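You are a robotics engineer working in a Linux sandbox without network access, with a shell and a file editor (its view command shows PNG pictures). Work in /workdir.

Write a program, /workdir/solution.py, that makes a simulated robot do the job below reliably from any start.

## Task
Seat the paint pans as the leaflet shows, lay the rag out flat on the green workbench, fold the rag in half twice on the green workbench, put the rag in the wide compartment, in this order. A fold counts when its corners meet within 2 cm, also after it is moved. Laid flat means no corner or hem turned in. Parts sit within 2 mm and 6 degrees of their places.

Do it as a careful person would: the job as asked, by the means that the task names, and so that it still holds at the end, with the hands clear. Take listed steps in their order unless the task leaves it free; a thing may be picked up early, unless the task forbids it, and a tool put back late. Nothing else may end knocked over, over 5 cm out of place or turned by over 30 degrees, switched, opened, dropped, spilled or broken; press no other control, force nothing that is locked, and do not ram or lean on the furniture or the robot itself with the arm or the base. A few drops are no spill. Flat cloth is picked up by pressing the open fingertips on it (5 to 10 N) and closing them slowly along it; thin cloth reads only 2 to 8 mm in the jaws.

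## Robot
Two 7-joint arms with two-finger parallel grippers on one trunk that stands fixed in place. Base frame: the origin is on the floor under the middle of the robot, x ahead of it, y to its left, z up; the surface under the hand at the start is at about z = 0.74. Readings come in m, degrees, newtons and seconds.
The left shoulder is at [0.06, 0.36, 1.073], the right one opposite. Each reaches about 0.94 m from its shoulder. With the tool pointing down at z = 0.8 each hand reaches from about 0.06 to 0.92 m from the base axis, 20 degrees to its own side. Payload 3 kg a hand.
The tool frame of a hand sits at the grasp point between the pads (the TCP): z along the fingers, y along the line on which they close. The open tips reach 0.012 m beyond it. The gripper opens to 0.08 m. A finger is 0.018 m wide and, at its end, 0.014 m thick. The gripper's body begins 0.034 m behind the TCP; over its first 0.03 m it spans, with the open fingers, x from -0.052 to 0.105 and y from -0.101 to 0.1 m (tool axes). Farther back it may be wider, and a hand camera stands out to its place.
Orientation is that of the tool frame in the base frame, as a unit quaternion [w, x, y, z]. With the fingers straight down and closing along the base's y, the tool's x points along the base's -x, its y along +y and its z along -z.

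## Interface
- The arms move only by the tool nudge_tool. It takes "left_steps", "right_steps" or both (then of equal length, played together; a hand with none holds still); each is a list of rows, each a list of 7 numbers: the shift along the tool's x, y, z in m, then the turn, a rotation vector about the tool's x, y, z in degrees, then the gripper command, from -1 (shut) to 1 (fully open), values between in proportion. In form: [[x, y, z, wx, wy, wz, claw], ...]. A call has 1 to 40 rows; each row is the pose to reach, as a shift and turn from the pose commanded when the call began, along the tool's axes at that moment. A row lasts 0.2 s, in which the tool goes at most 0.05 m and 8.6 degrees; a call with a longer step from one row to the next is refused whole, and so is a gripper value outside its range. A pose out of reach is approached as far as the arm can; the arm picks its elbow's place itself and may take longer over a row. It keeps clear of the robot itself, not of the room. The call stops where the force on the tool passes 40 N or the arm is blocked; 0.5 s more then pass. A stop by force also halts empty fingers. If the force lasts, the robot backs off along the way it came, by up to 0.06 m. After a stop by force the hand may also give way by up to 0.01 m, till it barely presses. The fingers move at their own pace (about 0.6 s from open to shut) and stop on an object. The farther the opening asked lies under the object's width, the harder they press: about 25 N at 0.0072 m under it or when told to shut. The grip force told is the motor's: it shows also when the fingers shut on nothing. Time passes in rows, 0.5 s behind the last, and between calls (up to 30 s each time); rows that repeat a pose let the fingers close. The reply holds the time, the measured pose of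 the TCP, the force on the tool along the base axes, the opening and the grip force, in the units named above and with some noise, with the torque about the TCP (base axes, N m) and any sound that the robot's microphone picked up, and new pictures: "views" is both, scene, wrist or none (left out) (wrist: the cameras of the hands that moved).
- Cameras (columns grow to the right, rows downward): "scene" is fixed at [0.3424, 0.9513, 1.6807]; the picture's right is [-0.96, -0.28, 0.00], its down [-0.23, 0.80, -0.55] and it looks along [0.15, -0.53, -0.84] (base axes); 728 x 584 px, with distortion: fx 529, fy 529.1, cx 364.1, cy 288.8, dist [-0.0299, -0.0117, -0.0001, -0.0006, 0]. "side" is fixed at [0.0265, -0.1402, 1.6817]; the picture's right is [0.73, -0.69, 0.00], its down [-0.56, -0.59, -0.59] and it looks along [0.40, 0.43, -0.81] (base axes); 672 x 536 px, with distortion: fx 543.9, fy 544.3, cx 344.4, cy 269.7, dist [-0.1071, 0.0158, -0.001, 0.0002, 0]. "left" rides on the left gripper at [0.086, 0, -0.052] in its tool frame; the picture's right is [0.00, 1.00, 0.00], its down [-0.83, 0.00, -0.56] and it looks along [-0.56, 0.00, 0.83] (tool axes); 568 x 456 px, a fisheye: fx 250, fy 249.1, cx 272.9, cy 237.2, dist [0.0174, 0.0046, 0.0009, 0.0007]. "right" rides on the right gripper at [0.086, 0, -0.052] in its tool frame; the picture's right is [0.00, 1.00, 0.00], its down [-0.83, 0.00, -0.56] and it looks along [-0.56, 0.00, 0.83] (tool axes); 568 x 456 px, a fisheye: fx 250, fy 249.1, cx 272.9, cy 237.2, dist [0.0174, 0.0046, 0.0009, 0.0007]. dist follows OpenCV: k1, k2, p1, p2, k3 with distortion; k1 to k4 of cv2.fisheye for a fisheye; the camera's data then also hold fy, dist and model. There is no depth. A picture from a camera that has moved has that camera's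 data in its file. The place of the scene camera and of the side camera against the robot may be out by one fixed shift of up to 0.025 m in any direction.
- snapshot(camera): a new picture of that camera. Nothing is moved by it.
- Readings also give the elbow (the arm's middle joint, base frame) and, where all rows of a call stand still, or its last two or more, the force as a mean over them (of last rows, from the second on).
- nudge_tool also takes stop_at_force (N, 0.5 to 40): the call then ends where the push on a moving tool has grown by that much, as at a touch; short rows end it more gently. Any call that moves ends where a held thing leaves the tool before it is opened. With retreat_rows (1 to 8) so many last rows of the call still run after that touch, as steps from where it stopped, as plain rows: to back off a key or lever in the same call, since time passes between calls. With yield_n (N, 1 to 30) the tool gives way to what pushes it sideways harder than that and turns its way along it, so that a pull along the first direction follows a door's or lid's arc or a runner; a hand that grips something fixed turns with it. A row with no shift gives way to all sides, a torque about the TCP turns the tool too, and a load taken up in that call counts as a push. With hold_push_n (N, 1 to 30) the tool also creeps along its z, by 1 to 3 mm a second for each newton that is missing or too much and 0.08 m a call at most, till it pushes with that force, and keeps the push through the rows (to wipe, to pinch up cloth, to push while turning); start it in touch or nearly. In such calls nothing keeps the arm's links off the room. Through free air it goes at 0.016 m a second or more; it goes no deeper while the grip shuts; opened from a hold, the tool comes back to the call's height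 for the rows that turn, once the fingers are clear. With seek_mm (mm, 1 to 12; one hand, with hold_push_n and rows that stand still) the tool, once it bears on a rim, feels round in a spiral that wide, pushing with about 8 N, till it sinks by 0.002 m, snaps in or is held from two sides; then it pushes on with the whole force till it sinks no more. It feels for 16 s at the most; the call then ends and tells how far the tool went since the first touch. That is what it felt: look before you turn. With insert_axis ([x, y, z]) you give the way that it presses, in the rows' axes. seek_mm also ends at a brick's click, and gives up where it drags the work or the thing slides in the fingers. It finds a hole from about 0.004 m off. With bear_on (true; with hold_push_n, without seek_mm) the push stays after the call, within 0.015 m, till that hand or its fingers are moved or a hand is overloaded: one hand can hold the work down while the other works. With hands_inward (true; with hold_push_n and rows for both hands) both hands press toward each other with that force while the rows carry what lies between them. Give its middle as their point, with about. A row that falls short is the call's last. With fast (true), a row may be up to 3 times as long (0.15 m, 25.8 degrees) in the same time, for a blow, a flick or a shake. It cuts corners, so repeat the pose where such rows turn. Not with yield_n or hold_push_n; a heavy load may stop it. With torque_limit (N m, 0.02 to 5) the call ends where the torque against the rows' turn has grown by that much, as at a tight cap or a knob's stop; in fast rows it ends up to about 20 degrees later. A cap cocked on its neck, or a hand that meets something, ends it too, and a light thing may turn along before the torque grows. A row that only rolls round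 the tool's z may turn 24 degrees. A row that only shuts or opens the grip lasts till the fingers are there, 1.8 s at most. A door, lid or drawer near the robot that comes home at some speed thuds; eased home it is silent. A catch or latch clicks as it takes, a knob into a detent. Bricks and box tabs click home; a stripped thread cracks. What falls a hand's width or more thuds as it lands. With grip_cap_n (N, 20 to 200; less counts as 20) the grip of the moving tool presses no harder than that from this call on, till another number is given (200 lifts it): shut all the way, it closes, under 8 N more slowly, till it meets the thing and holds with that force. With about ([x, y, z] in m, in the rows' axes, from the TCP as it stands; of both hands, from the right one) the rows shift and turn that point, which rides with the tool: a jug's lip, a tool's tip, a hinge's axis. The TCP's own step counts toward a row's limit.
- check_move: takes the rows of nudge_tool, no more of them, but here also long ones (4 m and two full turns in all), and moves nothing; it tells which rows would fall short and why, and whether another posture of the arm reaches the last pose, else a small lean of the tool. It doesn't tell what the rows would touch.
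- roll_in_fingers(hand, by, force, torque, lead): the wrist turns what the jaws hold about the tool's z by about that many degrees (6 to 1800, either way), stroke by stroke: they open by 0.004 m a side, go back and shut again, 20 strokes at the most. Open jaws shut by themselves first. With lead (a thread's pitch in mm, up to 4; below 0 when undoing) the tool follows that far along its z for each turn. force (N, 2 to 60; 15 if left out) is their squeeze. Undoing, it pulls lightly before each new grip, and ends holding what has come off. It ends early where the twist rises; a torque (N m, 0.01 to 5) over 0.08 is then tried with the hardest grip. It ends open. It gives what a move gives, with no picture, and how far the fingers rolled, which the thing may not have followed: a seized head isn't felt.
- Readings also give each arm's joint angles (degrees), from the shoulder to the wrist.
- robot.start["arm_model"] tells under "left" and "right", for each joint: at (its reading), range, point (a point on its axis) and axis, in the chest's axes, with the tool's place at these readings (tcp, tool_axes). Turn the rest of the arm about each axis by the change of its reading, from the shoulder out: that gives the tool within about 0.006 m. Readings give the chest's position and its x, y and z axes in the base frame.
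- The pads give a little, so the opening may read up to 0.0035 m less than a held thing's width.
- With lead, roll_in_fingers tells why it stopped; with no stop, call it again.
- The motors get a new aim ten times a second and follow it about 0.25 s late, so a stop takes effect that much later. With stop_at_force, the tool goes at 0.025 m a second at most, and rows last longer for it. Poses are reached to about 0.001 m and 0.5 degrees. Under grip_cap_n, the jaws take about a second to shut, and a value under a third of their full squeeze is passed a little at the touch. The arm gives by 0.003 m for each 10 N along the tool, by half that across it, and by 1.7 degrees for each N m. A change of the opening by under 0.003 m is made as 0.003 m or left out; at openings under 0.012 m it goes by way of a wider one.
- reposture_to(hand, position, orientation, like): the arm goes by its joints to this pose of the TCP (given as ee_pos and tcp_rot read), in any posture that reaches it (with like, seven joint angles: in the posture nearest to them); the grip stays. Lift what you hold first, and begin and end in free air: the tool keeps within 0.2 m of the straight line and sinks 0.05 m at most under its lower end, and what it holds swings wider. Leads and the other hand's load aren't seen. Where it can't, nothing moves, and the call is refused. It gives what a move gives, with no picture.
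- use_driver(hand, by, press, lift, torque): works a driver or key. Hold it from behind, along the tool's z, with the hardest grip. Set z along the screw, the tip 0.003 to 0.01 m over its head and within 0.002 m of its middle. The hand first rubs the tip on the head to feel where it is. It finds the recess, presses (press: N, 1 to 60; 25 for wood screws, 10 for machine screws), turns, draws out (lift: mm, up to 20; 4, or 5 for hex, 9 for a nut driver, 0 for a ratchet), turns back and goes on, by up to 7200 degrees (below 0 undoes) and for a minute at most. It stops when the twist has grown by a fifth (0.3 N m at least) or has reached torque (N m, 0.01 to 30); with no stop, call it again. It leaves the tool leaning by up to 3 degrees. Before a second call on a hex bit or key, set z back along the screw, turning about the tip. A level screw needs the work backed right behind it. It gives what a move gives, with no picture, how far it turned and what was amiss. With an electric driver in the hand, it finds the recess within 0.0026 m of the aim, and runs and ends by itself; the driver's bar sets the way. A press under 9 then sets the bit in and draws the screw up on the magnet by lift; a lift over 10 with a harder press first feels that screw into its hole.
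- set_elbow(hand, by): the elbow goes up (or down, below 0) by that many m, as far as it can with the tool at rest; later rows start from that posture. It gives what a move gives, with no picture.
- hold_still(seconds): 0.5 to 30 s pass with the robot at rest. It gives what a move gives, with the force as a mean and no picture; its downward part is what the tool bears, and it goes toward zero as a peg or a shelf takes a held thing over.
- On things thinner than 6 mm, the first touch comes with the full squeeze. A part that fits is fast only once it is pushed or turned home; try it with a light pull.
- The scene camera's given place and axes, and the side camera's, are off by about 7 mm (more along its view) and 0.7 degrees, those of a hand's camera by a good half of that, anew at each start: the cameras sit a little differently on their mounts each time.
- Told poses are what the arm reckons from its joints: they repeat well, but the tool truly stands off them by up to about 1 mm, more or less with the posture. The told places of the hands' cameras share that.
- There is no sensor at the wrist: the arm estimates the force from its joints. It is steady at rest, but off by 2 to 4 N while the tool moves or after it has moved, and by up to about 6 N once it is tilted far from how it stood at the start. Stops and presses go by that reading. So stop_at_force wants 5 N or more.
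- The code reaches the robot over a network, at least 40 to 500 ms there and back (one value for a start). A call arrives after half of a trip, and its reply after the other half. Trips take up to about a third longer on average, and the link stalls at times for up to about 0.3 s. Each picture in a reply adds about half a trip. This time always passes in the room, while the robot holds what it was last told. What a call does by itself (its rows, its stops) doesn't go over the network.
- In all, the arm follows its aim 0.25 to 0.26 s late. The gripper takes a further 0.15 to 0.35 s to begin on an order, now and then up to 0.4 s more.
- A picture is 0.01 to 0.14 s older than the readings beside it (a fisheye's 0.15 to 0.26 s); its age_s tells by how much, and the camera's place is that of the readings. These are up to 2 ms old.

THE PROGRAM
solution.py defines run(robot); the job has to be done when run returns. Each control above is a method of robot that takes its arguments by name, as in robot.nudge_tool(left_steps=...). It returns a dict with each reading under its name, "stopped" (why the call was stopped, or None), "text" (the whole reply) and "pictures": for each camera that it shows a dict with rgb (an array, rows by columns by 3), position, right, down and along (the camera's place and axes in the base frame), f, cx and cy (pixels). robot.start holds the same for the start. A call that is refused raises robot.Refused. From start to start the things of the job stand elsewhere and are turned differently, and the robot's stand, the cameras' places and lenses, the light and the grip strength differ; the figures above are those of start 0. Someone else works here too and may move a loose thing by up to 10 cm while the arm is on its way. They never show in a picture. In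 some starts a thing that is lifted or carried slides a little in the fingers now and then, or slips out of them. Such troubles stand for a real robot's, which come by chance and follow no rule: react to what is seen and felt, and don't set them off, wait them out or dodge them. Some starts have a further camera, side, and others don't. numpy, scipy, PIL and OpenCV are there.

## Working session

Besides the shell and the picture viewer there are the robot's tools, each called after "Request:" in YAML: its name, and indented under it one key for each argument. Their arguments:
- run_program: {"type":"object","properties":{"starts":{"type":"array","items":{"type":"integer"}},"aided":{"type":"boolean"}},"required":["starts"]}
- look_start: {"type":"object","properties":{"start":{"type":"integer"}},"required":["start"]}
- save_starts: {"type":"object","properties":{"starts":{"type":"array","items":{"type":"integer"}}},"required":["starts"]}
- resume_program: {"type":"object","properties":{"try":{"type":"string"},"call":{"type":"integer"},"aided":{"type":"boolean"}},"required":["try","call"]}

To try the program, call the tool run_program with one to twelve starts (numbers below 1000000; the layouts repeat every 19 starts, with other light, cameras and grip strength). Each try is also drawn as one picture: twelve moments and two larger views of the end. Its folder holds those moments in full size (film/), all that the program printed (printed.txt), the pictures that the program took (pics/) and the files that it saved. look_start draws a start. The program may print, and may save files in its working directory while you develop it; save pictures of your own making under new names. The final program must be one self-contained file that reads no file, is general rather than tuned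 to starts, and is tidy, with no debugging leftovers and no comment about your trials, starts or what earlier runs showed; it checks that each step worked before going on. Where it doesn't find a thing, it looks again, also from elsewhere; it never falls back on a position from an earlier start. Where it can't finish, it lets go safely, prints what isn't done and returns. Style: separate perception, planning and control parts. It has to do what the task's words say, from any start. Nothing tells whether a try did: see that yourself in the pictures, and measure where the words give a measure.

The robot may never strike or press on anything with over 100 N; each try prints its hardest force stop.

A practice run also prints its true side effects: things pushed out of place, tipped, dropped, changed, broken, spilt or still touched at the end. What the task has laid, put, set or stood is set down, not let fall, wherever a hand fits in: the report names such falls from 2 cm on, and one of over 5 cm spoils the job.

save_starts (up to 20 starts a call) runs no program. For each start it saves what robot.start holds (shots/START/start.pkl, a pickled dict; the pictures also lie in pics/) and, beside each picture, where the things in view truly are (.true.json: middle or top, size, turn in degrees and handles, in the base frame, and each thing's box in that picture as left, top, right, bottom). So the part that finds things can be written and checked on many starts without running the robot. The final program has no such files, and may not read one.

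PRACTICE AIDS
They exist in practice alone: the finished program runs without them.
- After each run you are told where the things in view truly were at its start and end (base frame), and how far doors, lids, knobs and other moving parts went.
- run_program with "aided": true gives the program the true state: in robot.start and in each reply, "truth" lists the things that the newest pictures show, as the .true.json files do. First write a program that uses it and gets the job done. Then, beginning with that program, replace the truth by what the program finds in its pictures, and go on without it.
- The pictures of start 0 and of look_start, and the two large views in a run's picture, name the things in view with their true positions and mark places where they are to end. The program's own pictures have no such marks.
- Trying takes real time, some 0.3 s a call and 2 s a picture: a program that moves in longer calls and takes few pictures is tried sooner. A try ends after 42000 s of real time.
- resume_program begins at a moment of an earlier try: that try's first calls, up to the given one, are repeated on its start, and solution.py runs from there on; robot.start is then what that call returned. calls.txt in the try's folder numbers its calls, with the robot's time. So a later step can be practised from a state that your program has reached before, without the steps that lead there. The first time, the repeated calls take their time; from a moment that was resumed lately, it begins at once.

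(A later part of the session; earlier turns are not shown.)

View /workdir/runs/086_start131/film.png

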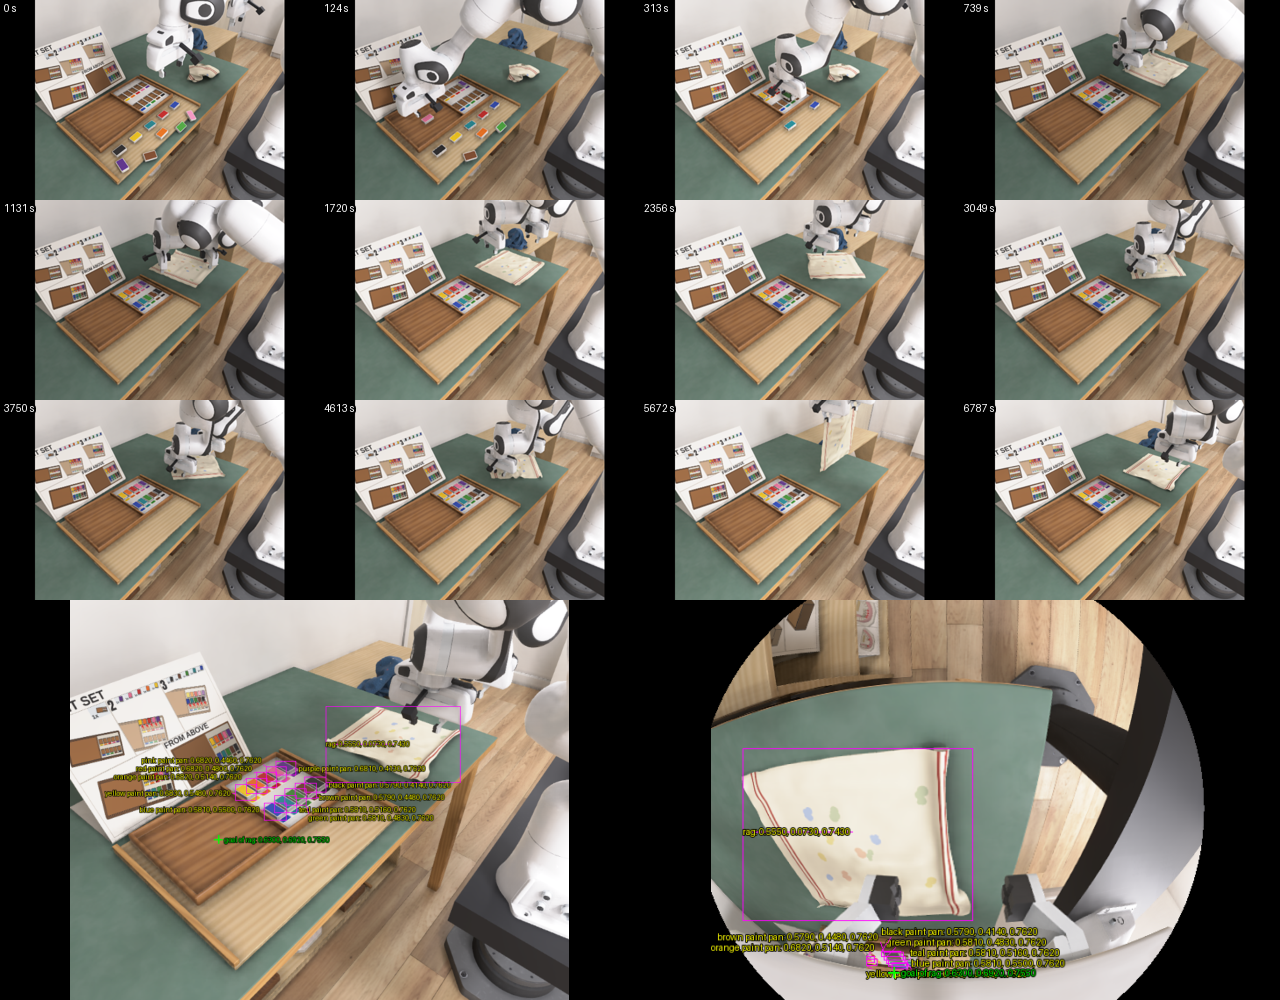

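View /workdir/runs/086_start132/film.png

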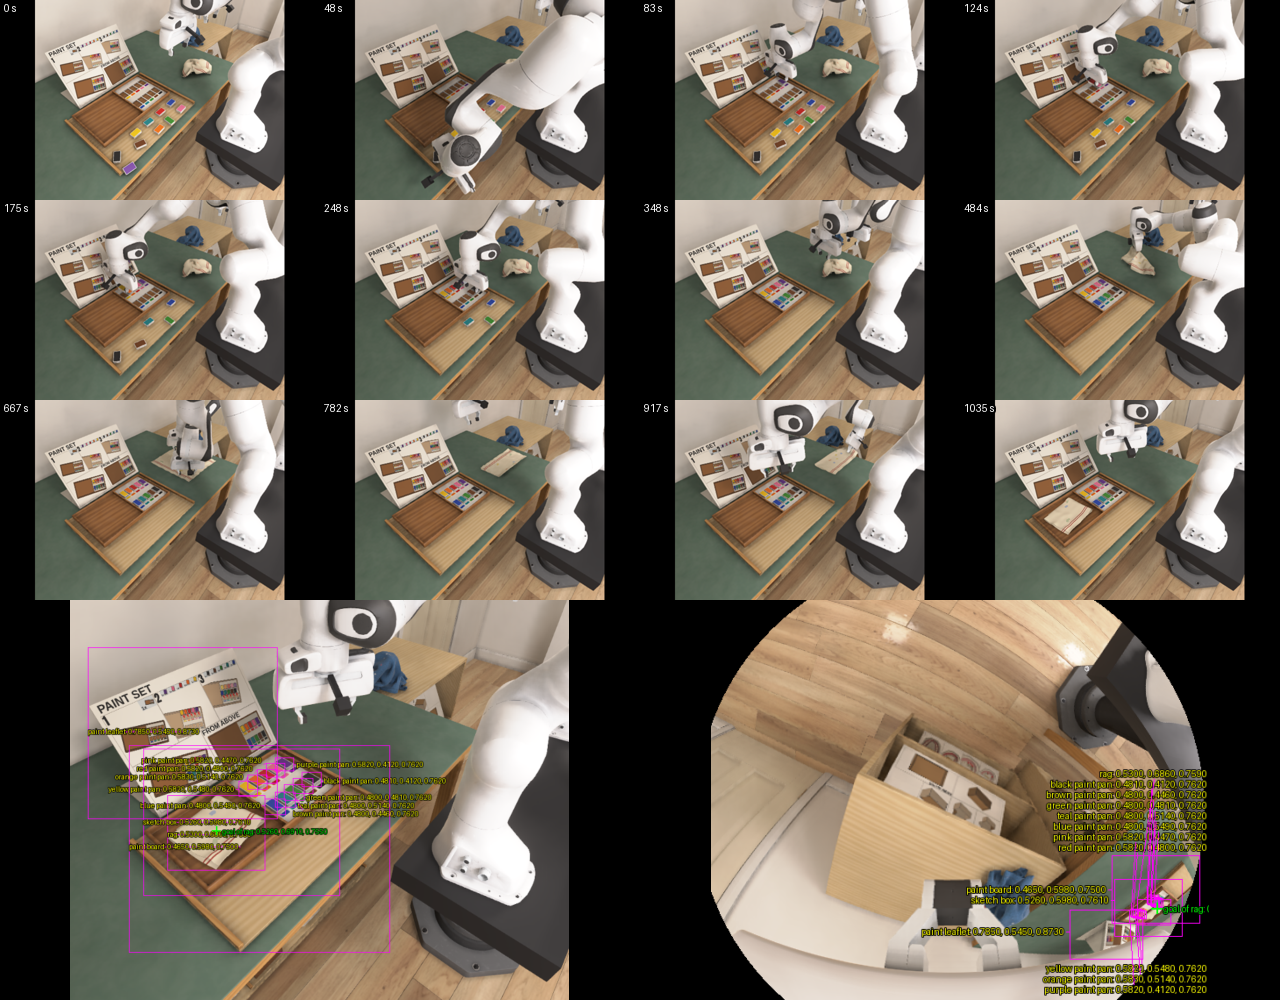

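```bash
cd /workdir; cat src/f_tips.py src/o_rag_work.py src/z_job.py
```

```text
class Tips:
    """The corner of the folded rag where its tips meet, as a close picture shows it on the ground.

    The corner's frame has its x along the diagonal, into the rag. Seen aslant from outside, a raised
    tip seems to lie farther in, so that its height adds to the gap.
    """

    STEP = 0.0005

    def __init__(self, view, corner):
        spots = Grid([0.025, 0.0], np.array([0.045, 0.03]), 0.0, self.STEP).points()
        image = view.colours(corner.to_base(spots))
        smooth = cv2.GaussianBlur(image, (0, 0), 1.0)
        inner = spots[..., 0] > 0.045
        tint = np.linalg.norm(hues(smooth) - np.median(hues(smooth)[inner], axis=0), axis=-1)
        cloth = ((tint < 0.03) & (smooth[..., 0] > 0.5 * np.median(smooth[inner, 0]))).astype(np.uint8)
        cloth = cv2.morphologyEx(cv2.morphologyEx(cloth, cv2.MORPH_OPEN, disc(2)), cv2.MORPH_CLOSE, disc(8))
        cloth = np.logical_or.accumulate(largest_patch(cloth > 0) | inner)
        marks = cv2.morphologyEx((cloth & (tint > 0.025)).astype(np.uint8), cv2.MORPH_OPEN, disc(1))
        edges = self._edges(np.log(image.sum(-1) + 20), cloth & (cv2.dilate(marks, disc(4)) == 0), inner)
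        edges[~cloth] = -1.0
        edges[cloth.argmax(0), np.arange(cloth.shape[1])] = 1.0
        # The top layer ends at the innermost line of edges, so depth is favoured as far as a tip may lie.
        depth = np.cumsum(cloth, axis=0) * self.STEP
        gains = edges + 0.4 * np.sqrt(np.minimum(depth / 0.03, 1.0)) - 20 * np.maximum(0.0, depth - 0.035)
        self.outline, self.border = (spots[rows, np.arange(len(rows)), :2] for rows in (cloth.argmax(0), self._best_line(gains)))

    @property
    def points(self):
        """The top layer's tip, and those of the layers that jut out from under it."""
        lines = [(self.border, 0)] + [(self.outline, angle) for angle in (-22, 0, 22)]
        return np.array([line[(line @ toward(angle)).argmin()] for line, angle in lines])

    @property
    def gap(self):
        return float(np.linalg.norm(self.points[:, None] - self.points, axis=-1).max())

    @staticmethod
    def _edges(level, plain, inner):
        """From 0 to 1, how surely a thin edge runs through each cell of plain cloth."""
        weights = plain.astype(np.float32)
        coarse = cv2.GaussianBlur(level * weights, (0, 0), 2.0) / (cv2.GaussianBlur(weights, (0, 0), 2.0) + 1e-6)
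        fine = cv2.GaussianBlur(weights * (level - coarse), (0, 0), 0.7)
        strokes = [cv2.line(np.zeros((13, 13), np.float32), (0, 6 - rise), (12, 6 + rise), 1 / 13) for rise in (-6, -3, 0, 3, 6)]
        strength = np.max([abs(cv2.filter2D(fine, -1, stroke)) for stroke in strokes], axis=0)
        least = max(0.008, 4 * np.median(strength[inner & plain]))
        return np.minimum(1.0, 1.3 * strength / np.maximum(least, ndimage.maximum_filter1d(strength, 9, axis=0))) ** 2

    @staticmethod
    def _best_line(gains):
        """The row in each column of the unbroken line across the raster that gains most."""
        steps, totals, moves = np.arange(-3, 4), gains[:, 0], []
        for column in gains.T[1:]:
            options = np.array([np.roll(totals, -step) - 0.3 * max(0, abs(step) - 1) for step in steps])
            totals = options.max(0) + column
            moves.append(steps[options.argmax(0)])
        rows = [totals.argmax()]
        for move in moves[::-1]:
            rows.append((rows[-1] + move[rows[-1]]) % len(gains))
        return rows[::-1]


# ======================================================================================
# Control: laying out, folding and stowing the rag
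# ======================================================================================

class RagWork(RagHands):
    """Opens the rag out on the bench, folds it twice and lays it in the wide compartment."""

    MOST_STEPS, MOST_MENDS = 70, 10
    # Where the bench's right-hand edge is used.
    CORNER_SITE, STRIP_SITE, PAD_SITE = 0.28, 0.19, 0.125

    # Opening the rag out.

    def lay_flat(self):
        """Works on the rag till it lies flat. Gives it, and the way in which it was last drawn out."""
        progress, mends, juts = Progress(), 0, cycle(CURL_JUTS)
        for steps_left in reversed(range(self.MOST_STEPS)):
            cloth, curled = self.look(), []
            if is_flat(cloth):
                slack = CURL_SLACK if mends < self.MOST_MENDS / 2 else MOST_CURL
                curled = list(cloth.box()[self.tip_heights(cloth, cloth.box()) > slack])
                if not curled or steps_left < 2 * self.MOST_MENDS:
                    return cloth, progress.drawn
            mends += 1
            if mends > self.MOST_MENDS or not (curled or turned_corners(cloth)):
                self.lay_anew(cloth, progress)
                mends = 0
            elif curled:
                self.uncurl(cloth, curled, next(juts))
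            else:
                self.turn_out(cloth, turned_corners(cloth))
        raise Unfinished("the rag does not lie flat")

    def lay_anew(self, cloth, progress):
        """Takes the rag up and draws it out over the bench."""
        pinch = plan_opening(cloth, progress, self.arms.shoulders, self.obstacles, self.touch_height())
        if pinch is None:
            raise Unfinished("the rag lies out of reach")
        if self.pinch(pinch.poses):
            progress.note_lay(cloth, pinch, self.lay_by_both(pinch) if len(pinch.poses) == 2 else self.lay_by_one(pinch))
        else:
            progress.missed += [pose.position for hand, pose in pinch.poses.items() if hand not in self.holding()]
            self.let_go()

    def guard_corner(self, cloth, corner, jut):
        """Turns the rag toward having a corner jut over the edge. Once it does, sets the right hand's fingers just
        over it and the left hand's on the rag, and gives the poses in which the left hand draws it back."""
        arms, edge = self.arms, self.edge(self.CORNER_SITE)
        slide, juts = plan_corner_slide(cloth.middle, corner, jut, edge, self.touch_height())
        self.slide(slide)
        self.spot = slide.goal
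        guard, draw = plan_corner_draw(jut, edge, self.touch_height())
        if not juts or not self.press({"right": guard, **draw.poses}):
            return []
        touch = arms.pose("right").position
        for height in (0.006, GUARD_GAP):
            arms.slide("right", touch + UP * height)
        return draw.path(arms.pose("left"))

    def draw(self, path):
        self.arms.grip(["left"], None, rows=4, push=self.FIRM_PUSH)
        self.arms.go("left", *path, rest=1, push=self.FIRM_PUSH)

    def turn_out(self, cloth, corners):
        """Unfolds a turned-in corner by drawing it through between the edge and the fingers."""
        corner = min(corners, key=lambda corner: corner[1])
        path = self.guard_corner(cloth, corner, float(np.clip(2 * cloth.gaps([corner])[0], 0.036, 0.06)))
        if path:
            self.draw(path)
            self.rise(SIDES, 0.07)

    def uncurl(self, cloth, corners, jut):
        """Takes the curl out of a corner by bending it down over the edge in two places."""
        path = self.guard_corner(cloth, min(corners, key=lambda corner: corner[1]), jut)
        if path:
            for stretch in (path[:2], path[2:]):
                self.arms.go("right", *plan_corner_bend(self.edge(self.CORNER_SITE)), step=0.008)
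                self.draw(stretch)
            self.rise(SIDES, 0.07)

    def lay_by_one(self, pinch):
        """Draws the rag out along the bench with the one hand that holds it. Gives the way it was drawn."""
        arms = self.arms
        for hand in self.holding():
            self.rise(pinch.poses, max(0.0, self.bench.z + self.SAFE_HEIGHT - arms.pose(hand).position[2]))
            self.part_hands()
            self.make_room(hand)
            path, forward = plan_lone_lay(hand, pinch, arms.shoulders[hand], replace(self.bench.frame, origin=self.home))
            raised = arms.pose(hand).blend(path[0], 0.3).at(path[0].position[2])
            if self.carry({hand: [raised, path[0]]}, step=0.03, rest=5) and self.carry({hand: path[1:]}, step=0.018):
                self.spread([hand], forward)
                self.spot = self.home
                return forward
        self.let_go()
        return np.zeros(2)

    def lay_by_both(self, pinch):
        """Hangs the rag from both hands and draws it out, free edge first. Gives the way it was drawn."""
        stations = HEM_LAY if pinch.is_hem else LONG_LAY
        taken = Hold.of({hand: self.arms.pose(hand) for hand in pinch.poses})
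        way = 1 if pinch.outward @ toward(taken.angle) > 0 else -1
        hanging = replace(taken, middle=self.home + UP * stations[0][1], angle=self.board.yaw)
        lifted = taken.at(self.bench.z + 0.27)
        if not (self.rise(pinch.poses, 0.05) and self.carry(paths_of([lifted] + lifted.swung_to(hanging)), step=0.03)):
            return self.lay_by_one(pinch)
        half = self.tauten(hanging, RAG_SIDE / 2 - SETBACK if pinch.is_hem else 0.16)
        holds = replace(hanging, half=half, splay=0.0 if half > 0.07 else taken.splay).laying(stations, way, self.bench.z)
        if len(self.holding()) < 2 or not self.carry(paths_of(holds[:1]), step=0.025, rest=5):
            return self.lay_by_one(pinch)
        if not self.carry(paths_of(holds[1:]), step=0.015):
            self.arms.follow(paths_of(holds[-1:]), step=0.015)
        self.spread(pinch.poses, way * toward(hanging.angle))
        self.spot = self.home
        return way * toward(hanging.angle)

    def tauten(self, hold, most):
        """Draws the hands apart till the cloth between them is straight. Gives half of their distance."""
        if hold.half > most - 0.008:
            return hold.half
        if self.arms.follow(paths_of([replace(hold, half=most - 0.003)]), step=0.005, stop_at_force=6):
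            return most - 0.003
        return length(self.arms.pose("left").position - self.arms.pose("right").position) / 2 - 0.003

    # Folding.

    def fold_once(self, cloth, drawn):
        """Halves the flat rag. Gives the strip, and 1 if its fold lies toward the back of the bench or -1 if toward the front."""
        taken, way = plan_first_fold(cloth, drawn, self.touch_height())
        forward = way * toward(self.board.yaw)
        self.spot = self.home + at_height(0.04 * forward, 0.0)
        holds = replace(taken, middle=self.spot, angle=self.board.yaw).laying(FOLD_LAY, way, self.bench.z)
        lifted = taken.at(holds[0].middle[2])
        if not (self.pinch(taken.poses(0.05)) and self.carry(paths_of([lifted]), step=0.015)
                and self.carry(paths_of(lifted.swung_to(holds[0])), step=0.02, rest=5) and self.carry(paths_of(holds[1:]), step=0.015)):
            raise Setback("the rag is not folded")
        self.release(SIDES, forward)
        strip = self.look(2)
        if not has_shape(strip, RAG_SIDE, HALF_SIDE, 0.009):
            raise Setback("the first fold is not true")
        if self.tip_heights(strip, [strip.corner_frame(self.board.yaw - 90 - 45 * way).origin[:2]])[0] > MOST_CURL:
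            raise Setback("a corner stands up that the second fold would tuck in")
        return strip, way

    def fold_again(self, strip, way):
        """Turns the right-hand end of the strip over onto the other. Gives the pad, and the heading of its four corners."""
        arms, edge = self.arms, self.edge(self.STRIP_SITE)
        span = np.sort(side_lengths(strip.quad()))[2:].mean()
        for _ in range(5):
            line = strip_line(strip, way, edge)
            slide = plan_strip_slide(line, way, edge, self.touch_height(2))
            if slide is not None:
                self.slide(slide)
                self.spot = edge.to_base([STRIP_OFFSET * way, HALF_SIDE, 0.0])
            else:
                grasp = EdgeGrasp("right", on_edge(line, edge))
                self.travel({"left": self.over(line.origin, 0.33)})
                if self.take(grasp, 2):
                    break
            strip = self.look(2)
        else:
            raise Setback("the rag is not folded a second time")
        band = grasp.frame.moved([0.0, HALF_SIDE, 0.0])
        far_end = HALF_SIDE + Cloth(arms.look("left"), self.bench, 2).reach(band)
        self.travel({"left": self.aside("left", 0.5)})
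        if not self.carry({"right": grasp.arc(far_end, span, -STRIP_DRIFT * way)}, step=0.012, rest=2):
            raise Setback("the rag is not folded a second time")
        self.release(["right"], grasp.frame.axes[:2, 1])
        self.spot = band.to_base([STRIP_OFFSET * way, far_end - 1.5 * HALF_SIDE, 0.0])
        corner_heading, pad = grasp.frame.yaw + 90 + 45 * way, self.look(4, 0.3)
        self.tamp([max(pad.quad(), key=lambda corner: corner @ toward(corner_heading))], pad.middle, 4)
        pad = self.look(4, 0.3)
        if not has_shape(pad, HALF_SIDE, HALF_SIDE, 0.012):
            raise Setback("the second fold is not true")
        return pad, corner_heading

    # Stowing.

    def take_corners(self, pad, corner_heading):
        """Takes the pad into the left hand by its four corners, which holds them together."""
        edge = self.edge(self.PAD_SITE)
        self.travel({"right": self.aside("right", 0.75)})
        for _ in range(5):
            diagonal = pad_diagonal(pad, corner_heading)
            slide = plan_pad_slide(diagonal, edge, self.arms.shoulders["left"], self.touch_height(6))
            if slide is not None:
                self.slide(slide)
                self.spot, corner_heading = slide.goal, edge.yaw - 90
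            elif self.take(plan_corner_grasp(on_edge(diagonal, edge), self.arms.shoulders["left"]), 4):
                return
            pad = self.look(4, 0.3)
        raise Setback("the folded rag could not be taken up")

    def stow(self, tray):
        """Lays the held pad into the wide compartment."""
        taken, path = self.arms.pose("left"), plan_stow(tray)
        hanging = Pose(taken.position + self.bench.frame.axes @ [0.0, 0.1, 0.27], taken.yaw)
        lift = [taken.shifted(UP * 0.03), taken.blend(hanging, 0.5).shifted([0.0, -0.02, 0.02]), hanging]
        if (self.carry({"left": lift}, step=0.018, rest=3) and self.carry({"left": path[:1]}, step=0.03, rest=6)
                and self.carry({"left": path[1:]}, step=0.012, rest=1)):
            self.release(["left"], unit(path[-1].lean))
        floor = compartment(tray)
        pad = Cloth(self.view_from(self.over(floor.frame.origin, 0.3)), floor, 4, paleness)
        if pad.outline is None or not has_shape(pad, HALF_SIDE, HALF_SIDE, 0.02):
            raise Setback("the rag does not lie folded in the compartment")
        if self.tip_gap(pad, tray.yaw + 135) > MOST_GAP:
            raise Setback("the rag is in the compartment, but its corners do not meet")
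        self.travel({"left": self.aside("left")})

    def fetch(self, tray, hue):
        """Takes the rag back onto the bench if it lies in the box."""
        for _ in range(4):
            view = self.view_from(self.over(tray.to_base([0.03, 0.12, 0.0])))
            spot = max(fetching_spots(tray), key=lambda spot: cover(view, spot, hue))
            if cover(view, spot, hue) < 0.4:
                return
            pose = Pose(at_height(spot, spot[2] - self.bench.z + self.touch_height(4)), tray.yaw, opening=0.06)
            if self.pinch({"left": pose}):
                self.lay_by_one(Pinch({"left": pose}, tray.axes[:2, 1], 0.0))
            else:
                self.let_go()


# ======================================================================================
# The job
# ======================================================================================

def put_rag_away(rag, pans, rounds=12):
    """Lays the rag flat, folds it twice and stows it; begins again where one of these goes wrong."""
    rag.locate_bench()
    carried = None
    for rounds_left in reversed(range(rounds)):
        try:
            if carried:
                rag.fetch(pans.sight_tray(), carried.hue)
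                pans.seat_all()
                carried = None
            strip, way = rag.fold_once(*rag.lay_flat())
            pad, corner_heading = rag.fold_again(strip, way)
            if rounds_left and rag.tip_gap(pad, corner_heading) > MOST_GAP:
                raise Setback("the corners of the folded rag do not meet")
            tray = pans.sight_tray()
            rag.take_corners(pad, corner_heading)
            carried = pad
            rag.stow(tray)
            return
        except Setback as setback:
            reason = str(setback)
            print(f"Setback: {reason}.")
            rag.let_go()
    raise Unfinished(reason)


def run(robot):
    arms = Arms(robot)
    pans, rag = PanWork(arms, "left"), None
    try:
        arms.go("right", Pose(arms.shoulders["right"] + [0.39, 0.16, -0.05], 0.0))
        pans.run()
        rag = RagWork(arms, pans.board)
        put_rag_away(rag, pans)
        print("The pans are seated, and the rag lies folded in the wide compartment.")
    except Exception as trouble:
        (rag or pans).let_go()
        print(f"Not done: {trouble}." + ("" if rag else " The rag has not been laid out, folded or stowed."))
```

```bash
cd /workdir && cat src/h_plan_rag.py src/i_plan_fold.py
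```

```text
# ======================================================================================
# Planning: the rag
# ======================================================================================

# Ways of laying hanging cloth down. Each station: advance, height of the TCP over the bench, lean.
# They set out shallowly, so that the lower end is drawn along and does not tuck under.
HEM_LAY = ((-0.235, 0.32, 27), (-0.225, 0.295, 27), (-0.125, 0.26, 18), (-0.025, 0.16, 9), (0.105, 0.05, 0), (0.115, 0.02, 0))
LONG_LAY = ((-0.235, 0.385, 29), (-0.225, 0.36, 29), (-0.105, 0.265, 18), (-0.015, 0.17, 9), (0.105, 0.05, 0), (0.115, 0.02, 0))
# The way of fingers that press a corner down: inset, height.
TAMPING = ((0.036, 0.05), (0.036, 0.012), (0.015, 0.001))
SETBACK = 0.022
MOST_REPEATS = 4
# How blunt a corner may be, from what height on its tip is mended, and how high it may stand at the most.
CORNER_SLACK, CURL_SLACK, MOST_CURL = 0.008, 0.0055, 0.0075


def overhead(point, height, yaw=0.0):
    """The pose whose camera looks straight down on a point, with the fingers out of the way."""
    pose = Pose(np.zeros(3), yaw, 16 * toward(yaw), MAX_OPENING)
    return pose.shifted(point + UP * height - pose.frame.to_base(CAMERA_PLACE))


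def easiest_yaw(hand, offset):
    """The yaw in the middle of the wrist's range, for a hand at this offset from its shoulder."""
    return heading(offset) - 45 * SIDES[hand]


def within_reach(hand, shoulder, pose, period=360.0):
    """The pose with its yaw in the wrist's range, or None if the arm can't take it."""
    offset = (pose.position - shoulder)[:2]
    easiest = easiest_yaw(hand, offset)
    yaw = wrapped(pose.yaw, easiest, period)
    return replace(pose, yaw=yaw) if abs(yaw - easiest) < 148 and 0.365 < length(offset) < 0.8 else None


def hands_apart(poses):
    """The gap between the bodies of the two grippers."""
    left, right = poses.values()
    return min(float(Block(a.frame, (-0.052, -0.101, -0.1), (0.105, 0.101, -0.034)).distance(
        b.frame.to_base(hand_points(MAX_OPENING))).min()) for a, b in ((left, right), (right, left)))


@dataclass(frozen=True)
class Hold:
    """Both hands facing each other across a middle. At angle 0 the left one is on the +y side.

    The splay leans them apart; the lean tips both along the direction of the angle.
    """
    middle: np.ndarray
    angle: float
    half: float
    splay: float = 0.0
    lean: float = 0.0

    @staticmethod
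    def of(poses):
        left, right = poses["left"], poses["right"]
        line = (left.position - right.position)[:2]
        return Hold((left.position + right.position) / 2, wrapped(heading(line) - 90), length(line) / 2, float(left.lean @ unit(line)))

    def poses(self, opening=None):
        forward = toward(self.angle)
        across = square_to(forward)
        return {hand: Pose(self.middle + at_height(side * self.half * across, 0.0), self.angle - 90 * side,
                           self.lean * forward + side * self.splay * across, opening)
                for hand, side in (("left", 1), ("right", -1))}

    def at(self, z):
        return replace(self, middle=at_height(self.middle, z))

    def swung_to(self, other):
        """The holds on the way to another one, close enough to keep the hands' distance."""
        count = 1 + int(abs(other.angle - self.angle) / 12)
        return [replace(other, middle=self.middle + (other.middle - self.middle) * share,
                        angle=self.angle + (other.angle - self.angle) * share) for share in np.arange(1, count + 1) / count]

    def laying(self, stations, way, bench):
        """The holds that lay the cloth from here, forward if way is 1 and backward if it is -1."""
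        return [replace(self, middle=at_height(self.middle[:2] + way * advance * toward(self.angle), bench + height),
                        lean=way * lean) for advance, height, lean in stations]


def paths_of(holds, opening=None):
    return {hand: [hold.poses(opening)[hand] for hold in holds] for hand in ("left", "right")}


@dataclass(frozen=True)
class Pinch:
    """Where one hand or both take the rag, and on which side of them its free edge lies."""
    poses: dict
    outward: np.ndarray
    score: float
    is_hem: bool = False


def hem_pose(corner, other, z):
    """The pose that takes a corner closing across the side that leads toward the other one."""
    along = max(corner.sides, key=lambda side: side @ (other.point - corner.point))
    inward = square_to(along) * np.sign(square_to(along) @ corner.inward)
    setback = max(SETBACK, 0.005 + 0.048 / np.tan(np.radians(np.clip(corner.angle, 45, 89))))
    return Pose(at_height(corner.point + setback * along + 0.029 * inward, z), heading(along), opening=0.043), inward


def end_pose(cloth, corner, along, z):
    """The pose nearest to a jutting end that has both fingers on the cloth, closing across a line."""
    across = square_to(along)
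    pads = np.array([a * along + b * across for a in (-0.012, 0.0, 0.012) for b in (-0.028, -0.018, 0.018, 0.028)])
    steps = sorted(product(np.arange(0.022, 0.09, 0.003), np.arange(-0.045, 0.046, 0.003)), key=length)
    spots = corner.point + np.array(steps) @ np.array([along, across])
    on_cloth = cloth.grid.read(cloth.mask, spots[:, None] + pads).min(1) > 0.5
    return Pose(at_height(spots[on_cloth.argmax()], z), heading(along), opening=0.046) if on_cloth.any() else None


def is_under_forearm(poses, shoulders):
    """Whether the left hand stands where the right arm has to pass low over it."""
    if len(poses) < 2:
        return False
    arm = unit((poses["right"].position - shoulders["right"])[:2])
    offset = (poses["left"].position - poses["right"].position)[:2]
    return offset @ arm < -0.06 and offset @ square_to(arm) < 0.175


def paired(left, right, shoulders):
    """The two poses fitted to the arms, leaning apart if they must, or None."""
    line = (left.position - right.position)[:2]
    if line[1] < 0.08 and length(line) < 0.215:
        return None
    for splay in (0.0, 12.0):
        poses = {hand: within_reach(hand, shoulders[hand], replace(pose, lean=side * splay * unit(line)))
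                 for hand, pose, side in (("left", left, 1), ("right", right, -1))}
        if None not in poses.values() and hands_apart(poses) > 0.015:
            return poses
    return None


def hem_pinch(left, right, shoulders, z):
    """The way to take two corners as the ends of one hem, or None."""
    span, angle = length(left.point - right.point), wrapped(heading(left.point - right.point) - 90)
    if not 0.17 < span < RAG_SIDE + 0.03 or abs(angle) > 100:
        return None
    (left_pose, left_in), (right_pose, right_in) = hem_pose(left, right, z), hem_pose(right, left, z)
    poses = paired(left_pose, right_pose, shoulders)
    if poses is None:
        return None
    askew = np.array([wrapped(left_pose.yaw - angle + 90), wrapped(right_pose.yaw - angle - 90)])
    fit = np.exp(-(askew @ askew) / 55 ** 2 - (max(0.0, RAG_SIDE - 0.012 - span) / 0.11) ** 2 - (angle / 300) ** 2)
    fit *= 1.0 if left_in @ right_in > 0 else 0.3
    return Pinch(poses, -unit(left_in + right_in), float(fit * np.sqrt((left.trust + 0.06) * (right.trust + 0.06))), True)


def stretch_pinch(cloth, left, right, shoulders, z):
    """The way to take any two ends of the rag and stretch it between them, or None."""
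    line, span = unit(left.point - right.point), length(left.point - right.point)
    angle = wrapped(heading(line) - 90)
    if span < 0.14 or abs(angle) > 100 or left.inward @ line > -0.2 or right.inward @ line < 0.2:
        return None
    ends = end_pose(cloth, left, unit(left.inward - 2 * line), z), end_pose(cloth, right, unit(right.inward + 2 * line), z)
    poses = None if None in ends else paired(*ends, shoulders)
    if poses is None:
        return None
    aside = (cloth.outline - left.point) @ square_to(line)
    outward = square_to(line) * (1 if aside.max() < -aside.min() else -1)
    is_long_fold = span > RAG_SIDE + 0.03 and min(aside.max(), -aside.min()) < 0.06
    worth = min(span, RAG_SIDE) / RAG_SIDE * ((left.trust + 0.15) * (right.trust + 0.15)) ** 0.25
    return Pinch(poses, outward, float(0.25 * worth * np.exp(-(angle / 200) ** 2) * (0.3 if is_long_fold else 1.0)))


def lone_pinches(pose, outward, shoulders, score):
    """The ways in which one hand can take this pose."""
    reached = {hand: pose and within_reach(hand, shoulder, pose, period=180) for hand, shoulder in shoulders.items()}
    return [Pinch({hand: pose}, outward, score) for hand, pose in reached.items() if pose]


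def inner_pose(cloth, corner, z):
    """The pose well inside a corner, where the fingers take only the top layer, or None if it is off the cloth."""
    spot = corner.point + 0.075 * corner.inward
    is_inside = cloth.grid.read(cloth.mask, spot[None])[0] > 0.5 and cloth.gaps([spot])[0] > 0.025
    return Pose(at_height(spot, z), heading(corner.inward) + 90, opening=0.043) if is_inside else None


class Progress:
    """What the work of opening the rag has come to so far."""

    def __init__(self):
        self.drawn = np.zeros(2)
        self.sizes = []
        self.missed = []
        self.repeats = 0

    def stalled(self, cloth):
        """How many lays in a row have set out from a rag about as open as this."""
        return sum(1 for _ in takewhile(lambda size: abs(size - cloth.size) < 0.06 * RAG_SIDE ** 2, reversed(self.sizes)))

    def is_repeat(self, pinch):
        """Whether a pinch would draw the rag along the same line as the last lay did."""
        return abs(pinch.outward @ self.drawn) > 0.8

    def note_lay(self, cloth, pinch, drawn):
        self.repeats = self.repeats + 1 if self.is_repeat(pinch) else 0
        self.sizes = self.sizes + [cloth.size] if len(pinch.poses) == 2 else []
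        self.drawn, self.missed = drawn, []


def plan_opening(cloth, progress, shoulders, obstacles, z):
    """The pinch most likely to open the rag further: by a hem if one shows, else by two ends.

    Of like hems the one is preferred that hung free the last time, since that lands clean.
    Lays along one line leave a turned-in side as it is, so after some of them one goes across.
    Places where the fingers have just missed the cloth are shunned. A rag that stays doubled
    is lifted by its top layer alone, so that the others fall away.
    """
    stalled = progress.stalled(cloth)

    def merit(pinch):
        value = pinch.score * (1 - min(0.85, 0.15 + 0.22 * stalled) * (pinch.outward @ progress.drawn))
        value *= 0.01 if progress.repeats >= MOST_REPEATS and progress.is_repeat(pinch) else 1.0
        for hand, pose in pinch.poses.items():
            reach = length((pose.position - shoulders[hand])[:2])
            value *= np.exp(-(max(0.0, reach - 0.75, 0.44 - reach) / 0.06) ** 2)
            value *= 0.35 ** sum(length(pose.position - place) < 0.02 for place in progress.missed)
        return value * (0.4 if is_under_forearm(pinch.poses, shoulders) else 1.0)

    def has_room(pinch):
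        return all(cloth.area.holds(pose.position, 0.03) and clearance(pose, obstacles) > 0.005 for pose in pinch.poses.values())

    corners, pinches = cloth.corners(), []
    for corner in corners:
        pinches += lone_pinches(end_pose(cloth, corner, corner.inward, z), -corner.inward, shoulders, 0.01 * (1 + corner.trust))
        if stalled >= 3 and cloth.size < 0.75 * RAG_SIDE ** 2:
            pinches += lone_pinches(inner_pose(cloth, corner, z), -corner.inward, shoulders, 3 * (0.3 + corner.trust))
    for left, right in permutations(corners, 2):
        pinches += [hem_pinch(left, right, shoulders, z), stretch_pinch(cloth, left, right, shoulders, z)]
    return max(filter(has_room, filter(None, pinches)), key=merit, default=None)


def plan_lone_lay(hand, pinch, shoulder, home):
    """The poses that draw the rag out aslant over its home from one hand, free edge first."""
    forward, taken = toward(home.yaw - 40), pinch.poses[hand]
    side = 1 if pinch.outward @ toward(taken.yaw + 90) > 0 else -1
    yaw = wrapped(heading(forward) - 90 * side, easiest_yaw(hand, home.origin - shoulder))
    return [Pose(home.origin + at_height(advance * forward, height), yaw, lean * forward) for advance, height, lean in LONG_LAY], forward


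def side_lengths(corners):
    return np.linalg.norm(np.roll(corners, 1, axis=0) - corners, axis=1)


def skew(corners):
    """By how much the diagonals differ."""
    return float(np.ptp(np.linalg.norm(corners[:2] - corners[2:], axis=1)))


def is_open(cloth):
    """Whether the rag lies in one layer, though its corners and hems may stand up or be turned in."""
    box = cloth.box()
    return cloth.size > 0.94 * RAG_SIDE ** 2 and abs(side_lengths(box) - RAG_SIDE).max() < 0.014 and cloth.gaps(box).max() < 0.034


def is_whole(cloth):
    """Whether the rag has its whole size and straight sides."""
    quad = cloth.quad()
    hems = np.concatenate([quad + share * (np.roll(quad, 1, axis=0) - quad) for share in np.linspace(0.1, 0.9, 40)])
    return (cloth.size > 0.97 * RAG_SIDE ** 2 and side_lengths(quad).min() > RAG_SIDE - 0.016 and skew(quad) < 0.03
            and cloth.gaps(hems).max() < 0.012)


def is_flat(cloth):
    """Whether the rag is whole and has sharp corners, so that nothing is turned in."""
    return is_whole(cloth) and cloth.gaps(cloth.quad()).max() < CORNER_SLACK


def turned_corners(cloth):
    """Of a rag that lies open but for its corners: where those belong that are turned in."""
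    if not is_open(cloth) or cloth.size < 0.96 * RAG_SIDE ** 2:
        return []
    box = cloth.box()
    return list(box[(cloth.gaps(box) > CORNER_SLACK + 0.007) | (cloth.gaps(cloth.quad()) >= CORNER_SLACK)])


def plan_tamp(corner, inward, shoulders, z):
    """The hand that best reaches a corner, and the poses in which its shut fingers come over it from inside."""
    hand = min(shoulders, key=lambda hand: abs(length(corner - shoulders[hand][:2]) - 0.6))
    yaw = wrapped(heading(inward), -20.0 * SIDES[hand], 90)
    return hand, [Pose(at_height(corner + inset * inward, z + rise), yaw, opening=0.0) for inset, rise in TAMPING]


# ======================================================================================
# Planning: sliding, folding and stowing the rag
# ======================================================================================

# The first fold hangs the rag by its middle line and lays it down: advance, height, lean.
FOLD_LAY = ((-0.24, 0.192, 15), (-0.228, 0.172, 15), (-0.09, 0.148, 5), (-0.04, 0.12, 5), (0.02, 0.06, 10), (0.07, 0.03, 20))
# The second fold turns one end over like a page: share of the way, height, outward lean.
FOLD_ARC = ((0.04, 0.03, 30), (0.25, 0.075, 15), (0.5, 0.09, 0), (0.75, 0.065, -15), (0.92, 0.03, -25), (1.0, 0.016, -25))
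# The folded rag hangs by its four corners and is laid along a diagonal of the compartment.
STOW_LAY = ((-0.146, 0.25, 15), (-0.136, 0.205, 15), (-0.046, 0.165, 25), (0.024, 0.09, 30), (0.061, 0.046, 30))
# Where the under fingertip holds cloth that juts over the bench's edge: inward, height.
EDGE_HOLD = (-0.006, 0.002)
RELEASE = ((0.005, 0.0, 0.02), (0.015, 0.002, 0.03), (0.02, 0.005, 0.03), (0.05, 0.03, 0.03))  # advance, rise, opening
RELEASE_CREEP = 0.002
HALF_SIDE, HALF_DIAGONAL = RAG_SIDE / 2, RAG_SIDE / np.sqrt(2)
SLIDE_OPENING = 0.07
GUARD_GAP = 0.0012
# How far apart the tips of the folded rag may seem, and how much farther in a single view.
MOST_GAP, VIEW_SLACK = 0.0195, 0.009
CURL_JUTS, STRIP_JUT, PAD_JUT = (0.034, 0.05), 0.028, 0.038
# The top half of the first fold comes out this much too long.
FOLD_EXCESS = 0.006
# Toward its open side: where the strip is taken, and how far the taken end is led as it turns over.
STRIP_OFFSET, STRIP_DRIFT = 0.012, 0.004


@dataclass(frozen=True)
class Slide:
    """A move of cloth over the bench under pressing fingers: a pivot goes to a goal, and all turns about it."""
    poses: dict
    pivot: np.ndarray
    goal: np.ndarray
    turn: float

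    def path(self, pose):
        """The poses, a short step apart, of a hand that sets out from this one."""
        shift = at_height(self.goal - self.pivot, 0.0)
        radius = max(length((start.position - self.pivot)[:2]) for start in self.poses.values())
        count = 1 + int(max((length(shift) + radius * np.radians(abs(self.turn))) / 0.008, abs(self.turn) / 5))
        return [replace(pose, position=self.pivot + share * shift + turned(UP * share * self.turn) @ (pose.position - self.pivot),
                        yaw=pose.yaw + share * self.turn) for share in np.arange(1, count + 1) / count]


@dataclass(frozen=True)
class EdgeGrasp:
    """A grasp of cloth that juts over the bench's edge, with one finger under it and one over it.

    Its frame lies on the edge, with y along the cloth. The hand leans outward, and by its swing along the edge.
    """
    hand: str
    frame: Frame
    lean: float = 35.0
    swing: float = 0.0

    def pose(self, inward, height, lean, opening=None):
        """The pose with the tip of the under finger at this place."""
        pose = Pose(np.zeros(3), self.frame.yaw, (self.frame.axes @ [self.swing, -lean, 0.0])[:2], opening)
        _, closing, along = pose.frame.axes.T
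        return pose.shifted(self.frame.to_base([0.0, inward, height]) - TIP_REACH * along + closing * (opening or 0.002) / 2)

    def way_in(self):
        """The poses that take the under finger round the edge, as deep as the other one allows."""
        depth = 0.01 - MAX_OPENING * np.sin(np.radians(self.lean))
        places = ((-0.048, 0.05), (-0.048, depth), (-0.014, depth), (-0.01, -0.01), EDGE_HOLD)
        return [self.pose(*place, self.lean, MAX_OPENING) for place in places]

    def closing(self):
        """The poses that shut the fingers while the under one stands still."""
        return [self.pose(*EDGE_HOLD, self.lean, opening) for opening in (*np.linspace(0.072, 0.014, 8), 0.0, 0.0)]

    def arc(self, far_end, span, drift):
        """The poses that bring the held end of a strip of this span onto its far end, which lies so far inward."""
        start = EDGE_HOLD[0]
        way = 2 * (far_end - start) - span - RELEASE_CREEP
        return [self.pose(start + share * way, height, lean).shifted(share * drift * self.frame.axes[:, 0])
                for share, height, lean in FOLD_ARC]


def has_shape(cloth, long, short, slack):
    """Whether the rag's outline is a rectangle with these sides, so that its layers lie true on each other."""
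    quad = cloth.quad()
    misfit = abs(np.sort(side_lengths(quad)) - [short, short, long, long]).max()
    return misfit < slack and skew(quad) < 0.015 and cloth.size > 0.92 * long * short


def plan_tip_views(corner):
    """The poses that look closely at a corner from outside: aslant, and steeply."""
    target, yaw = corner.to_base([0.0085, 0.0, 0.004]), wrapped(corner.yaw, -90)
    return [viewpoint(target, yaw, pitch, distance) for pitch, distance in ((-15, 0.125), (26, 0.15))]


def plan_corner_slide(middle, corner, jut, edge, z):
    """The next turn of the open rag toward having this corner jut over the edge, and whether it is the last."""
    middle = at_height(middle, z)
    angle = wrapped(heading(corner - middle[:2]) + 90, edge.yaw)
    if abs(angle - edge.yaw) < 60:
        goal = edge.to_base([0.0, length(corner - middle[:2]) - jut, 0.0])
        return Slide(Hold(middle, angle, 0.145).poses(SLIDE_OPENING), middle, goal, edge.yaw - angle), True
    way = np.sign(edge.yaw - angle)
    start = wrapped(angle, edge.yaw - 15 * way, 90)
    goal = edge.to_base([0.03, HALF_DIAGONAL + 0.02, 0.0])
    return Slide(Hold(middle, start, 0.145).poses(SLIDE_OPENING), middle, goal, edge.yaw + 45 * way - start), False


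def plan_corner_draw(jut, edge, z):
    """The pose of shut fingers that guard a jutting corner, and the slide that draws it through under them."""
    guard = Pose(at_height(edge.to_base([0.0, 0.007, 0.0]), z), edge.yaw + 90, opening=0.0)
    pull = Pose(at_height(edge.to_base([0.0, 2 * HALF_DIAGONAL - jut - 0.065, 0.0]), z), edge.yaw - 90, opening=0.045)
    return guard, Slide({"left": pull}, pull.position, pull.position + (jut + 0.022) * edge.axes[:, 1], 0.0)


def plan_corner_bend(edge):
    """The poses in which shut fingers push a jutting corner down just beyond the edge, and rise again."""
    return [Pose(edge.to_base([0.0, -0.0145, TIP_REACH + height]), edge.yaw + 90) for height in (0.006, -0.006, -0.006, 0.025)]


def plan_first_fold(cloth, drawn, z):
    """The hold on the ends of the line along which the rag is halved, and the way to lay it: 1 forward, -1 backward.

    The hem that was last held comes to lie underneath.
    """
    quad = cloth.quad()
    middles = (quad + np.roll(quad, 1, axis=0)) / 2
    holds = [Hold(at_height((a + b) / 2, z), wrapped(heading(a - b) - 90, 0.0, 180), length(a - b) / 2 - SETBACK)
             for a, b in (middles[::2], middles[1::2])]
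    hold = min(holds, key=lambda hold: abs(hold.angle))
    way = -1 if drawn @ toward(hold.angle) < 0 else 1
    return replace(hold, middle=hold.middle - at_height(way * FOLD_EXCESS / 2 * toward(hold.angle), 0.0)), way


def strip_line(strip, way, edge):
    """The frame at the far end of the once folded rag, on the line along which it is taken."""
    frame = strip.frame(edge.yaw)
    return frame.moved([-STRIP_OFFSET * way, strip.reach(frame), 0.0])


def plan_strip_slide(line, way, edge, z):
    """The slide that lets the near end of the strip jut over the edge, or None if it does."""
    goal = edge.to_base([0.0, RAG_SIDE - STRIP_JUT, 0.0])
    off = edge.to_local(line.to_base([0.0, -RAG_SIDE, 0.0])) + [0.0, STRIP_JUT, 0.0]
    if abs(off[0]) < 0.015 and abs(off[1]) < 0.007 and abs(line.yaw - edge.yaw) < 4:
        return None
    hold = Hold(at_height(line.to_base([STRIP_OFFSET * way, -HALF_SIDE, 0.0]), z), line.yaw, 0.095)
    return Slide(hold.poses(SLIDE_OPENING), line.origin, goal, edge.yaw - line.yaw)


def on_edge(frame, edge):
    """The frame moved along its y to where it meets the edge."""
    return frame.moved([0.0, -edge.to_local(frame.origin)[1] / (frame.axes[:, 1] @ edge.axes[:, 1]), 0.0])


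def pad_diagonal(pad, corner_heading):
    """The frame in the middle of the twice folded rag whose y points away from its four corners."""
    return pad.frame(corner_heading + 45).moved(np.zeros(3), UP * 45)


def plan_pad_slide(diagonal, edge, shoulder, z):
    """The slide that lets the four corners jut over the edge, or None if they do."""
    goal, turn = edge.to_base([0.0, HALF_DIAGONAL / 2 - PAD_JUT, 0.0]), wrapped(edge.yaw - diagonal.yaw)
    off = edge.to_local(diagonal.origin) - edge.to_local(goal)
    if abs(off[0]) < 0.015 and abs(off[1]) < 0.006 and abs(turn) < 6:
        return None
    yaw = wrapped(diagonal.yaw + 45, heading(goal - shoulder) - 45 - turn / 2, 90)
    return Slide({"left": Pose(at_height(diagonal.origin, z), yaw, opening=SLIDE_OPENING)}, diagonal.origin, goal, turn)


def plan_corner_grasp(frame, shoulder):
    """The left hand's grasp of the four corners, leaning outward as far as its arm reaches."""
    grasps = [EdgeGrasp("left", frame, lean, swing) for lean, swing in ((35, -10), (33, -13), (30, -15), (27, -15))]
    return next((grasp for grasp in grasps if length(grasp.way_in()[1].backed(WRIST_LENGTH).position - shoulder) < 0.79), grasps[-1])


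def compartment(tray):
    return Area(tray.moved(COMPARTMENT_MIDDLE), -COMPARTMENT_HALF, COMPARTMENT_HALF)


def plan_stow(tray):
    """The poses that lay the hanging pad into the compartment, toward the corner nearest the left arm."""
    line = compartment(tray).frame.moved(np.zeros(3), UP * 135)
    return [Pose(line.to_base([advance, 0.0, height]), line.yaw - 270, lean * toward(line.yaw)) for advance, height, lean in STOW_LAY]


def fetching_spots(tray):
    """Places in the box where both fingers can close on level ground: in the wide compartment, and along the rows of pans."""
    floor = [tray.to_base(COMPARTMENT_MIDDLE + [x, y, 0.0]) for x, y in product(np.linspace(-0.05, 0.05, 5), repeat=2)]
    return floor + [seat_frame(tray, well).origin for well in (1, 2, 3, 6, 7, 8)]
```

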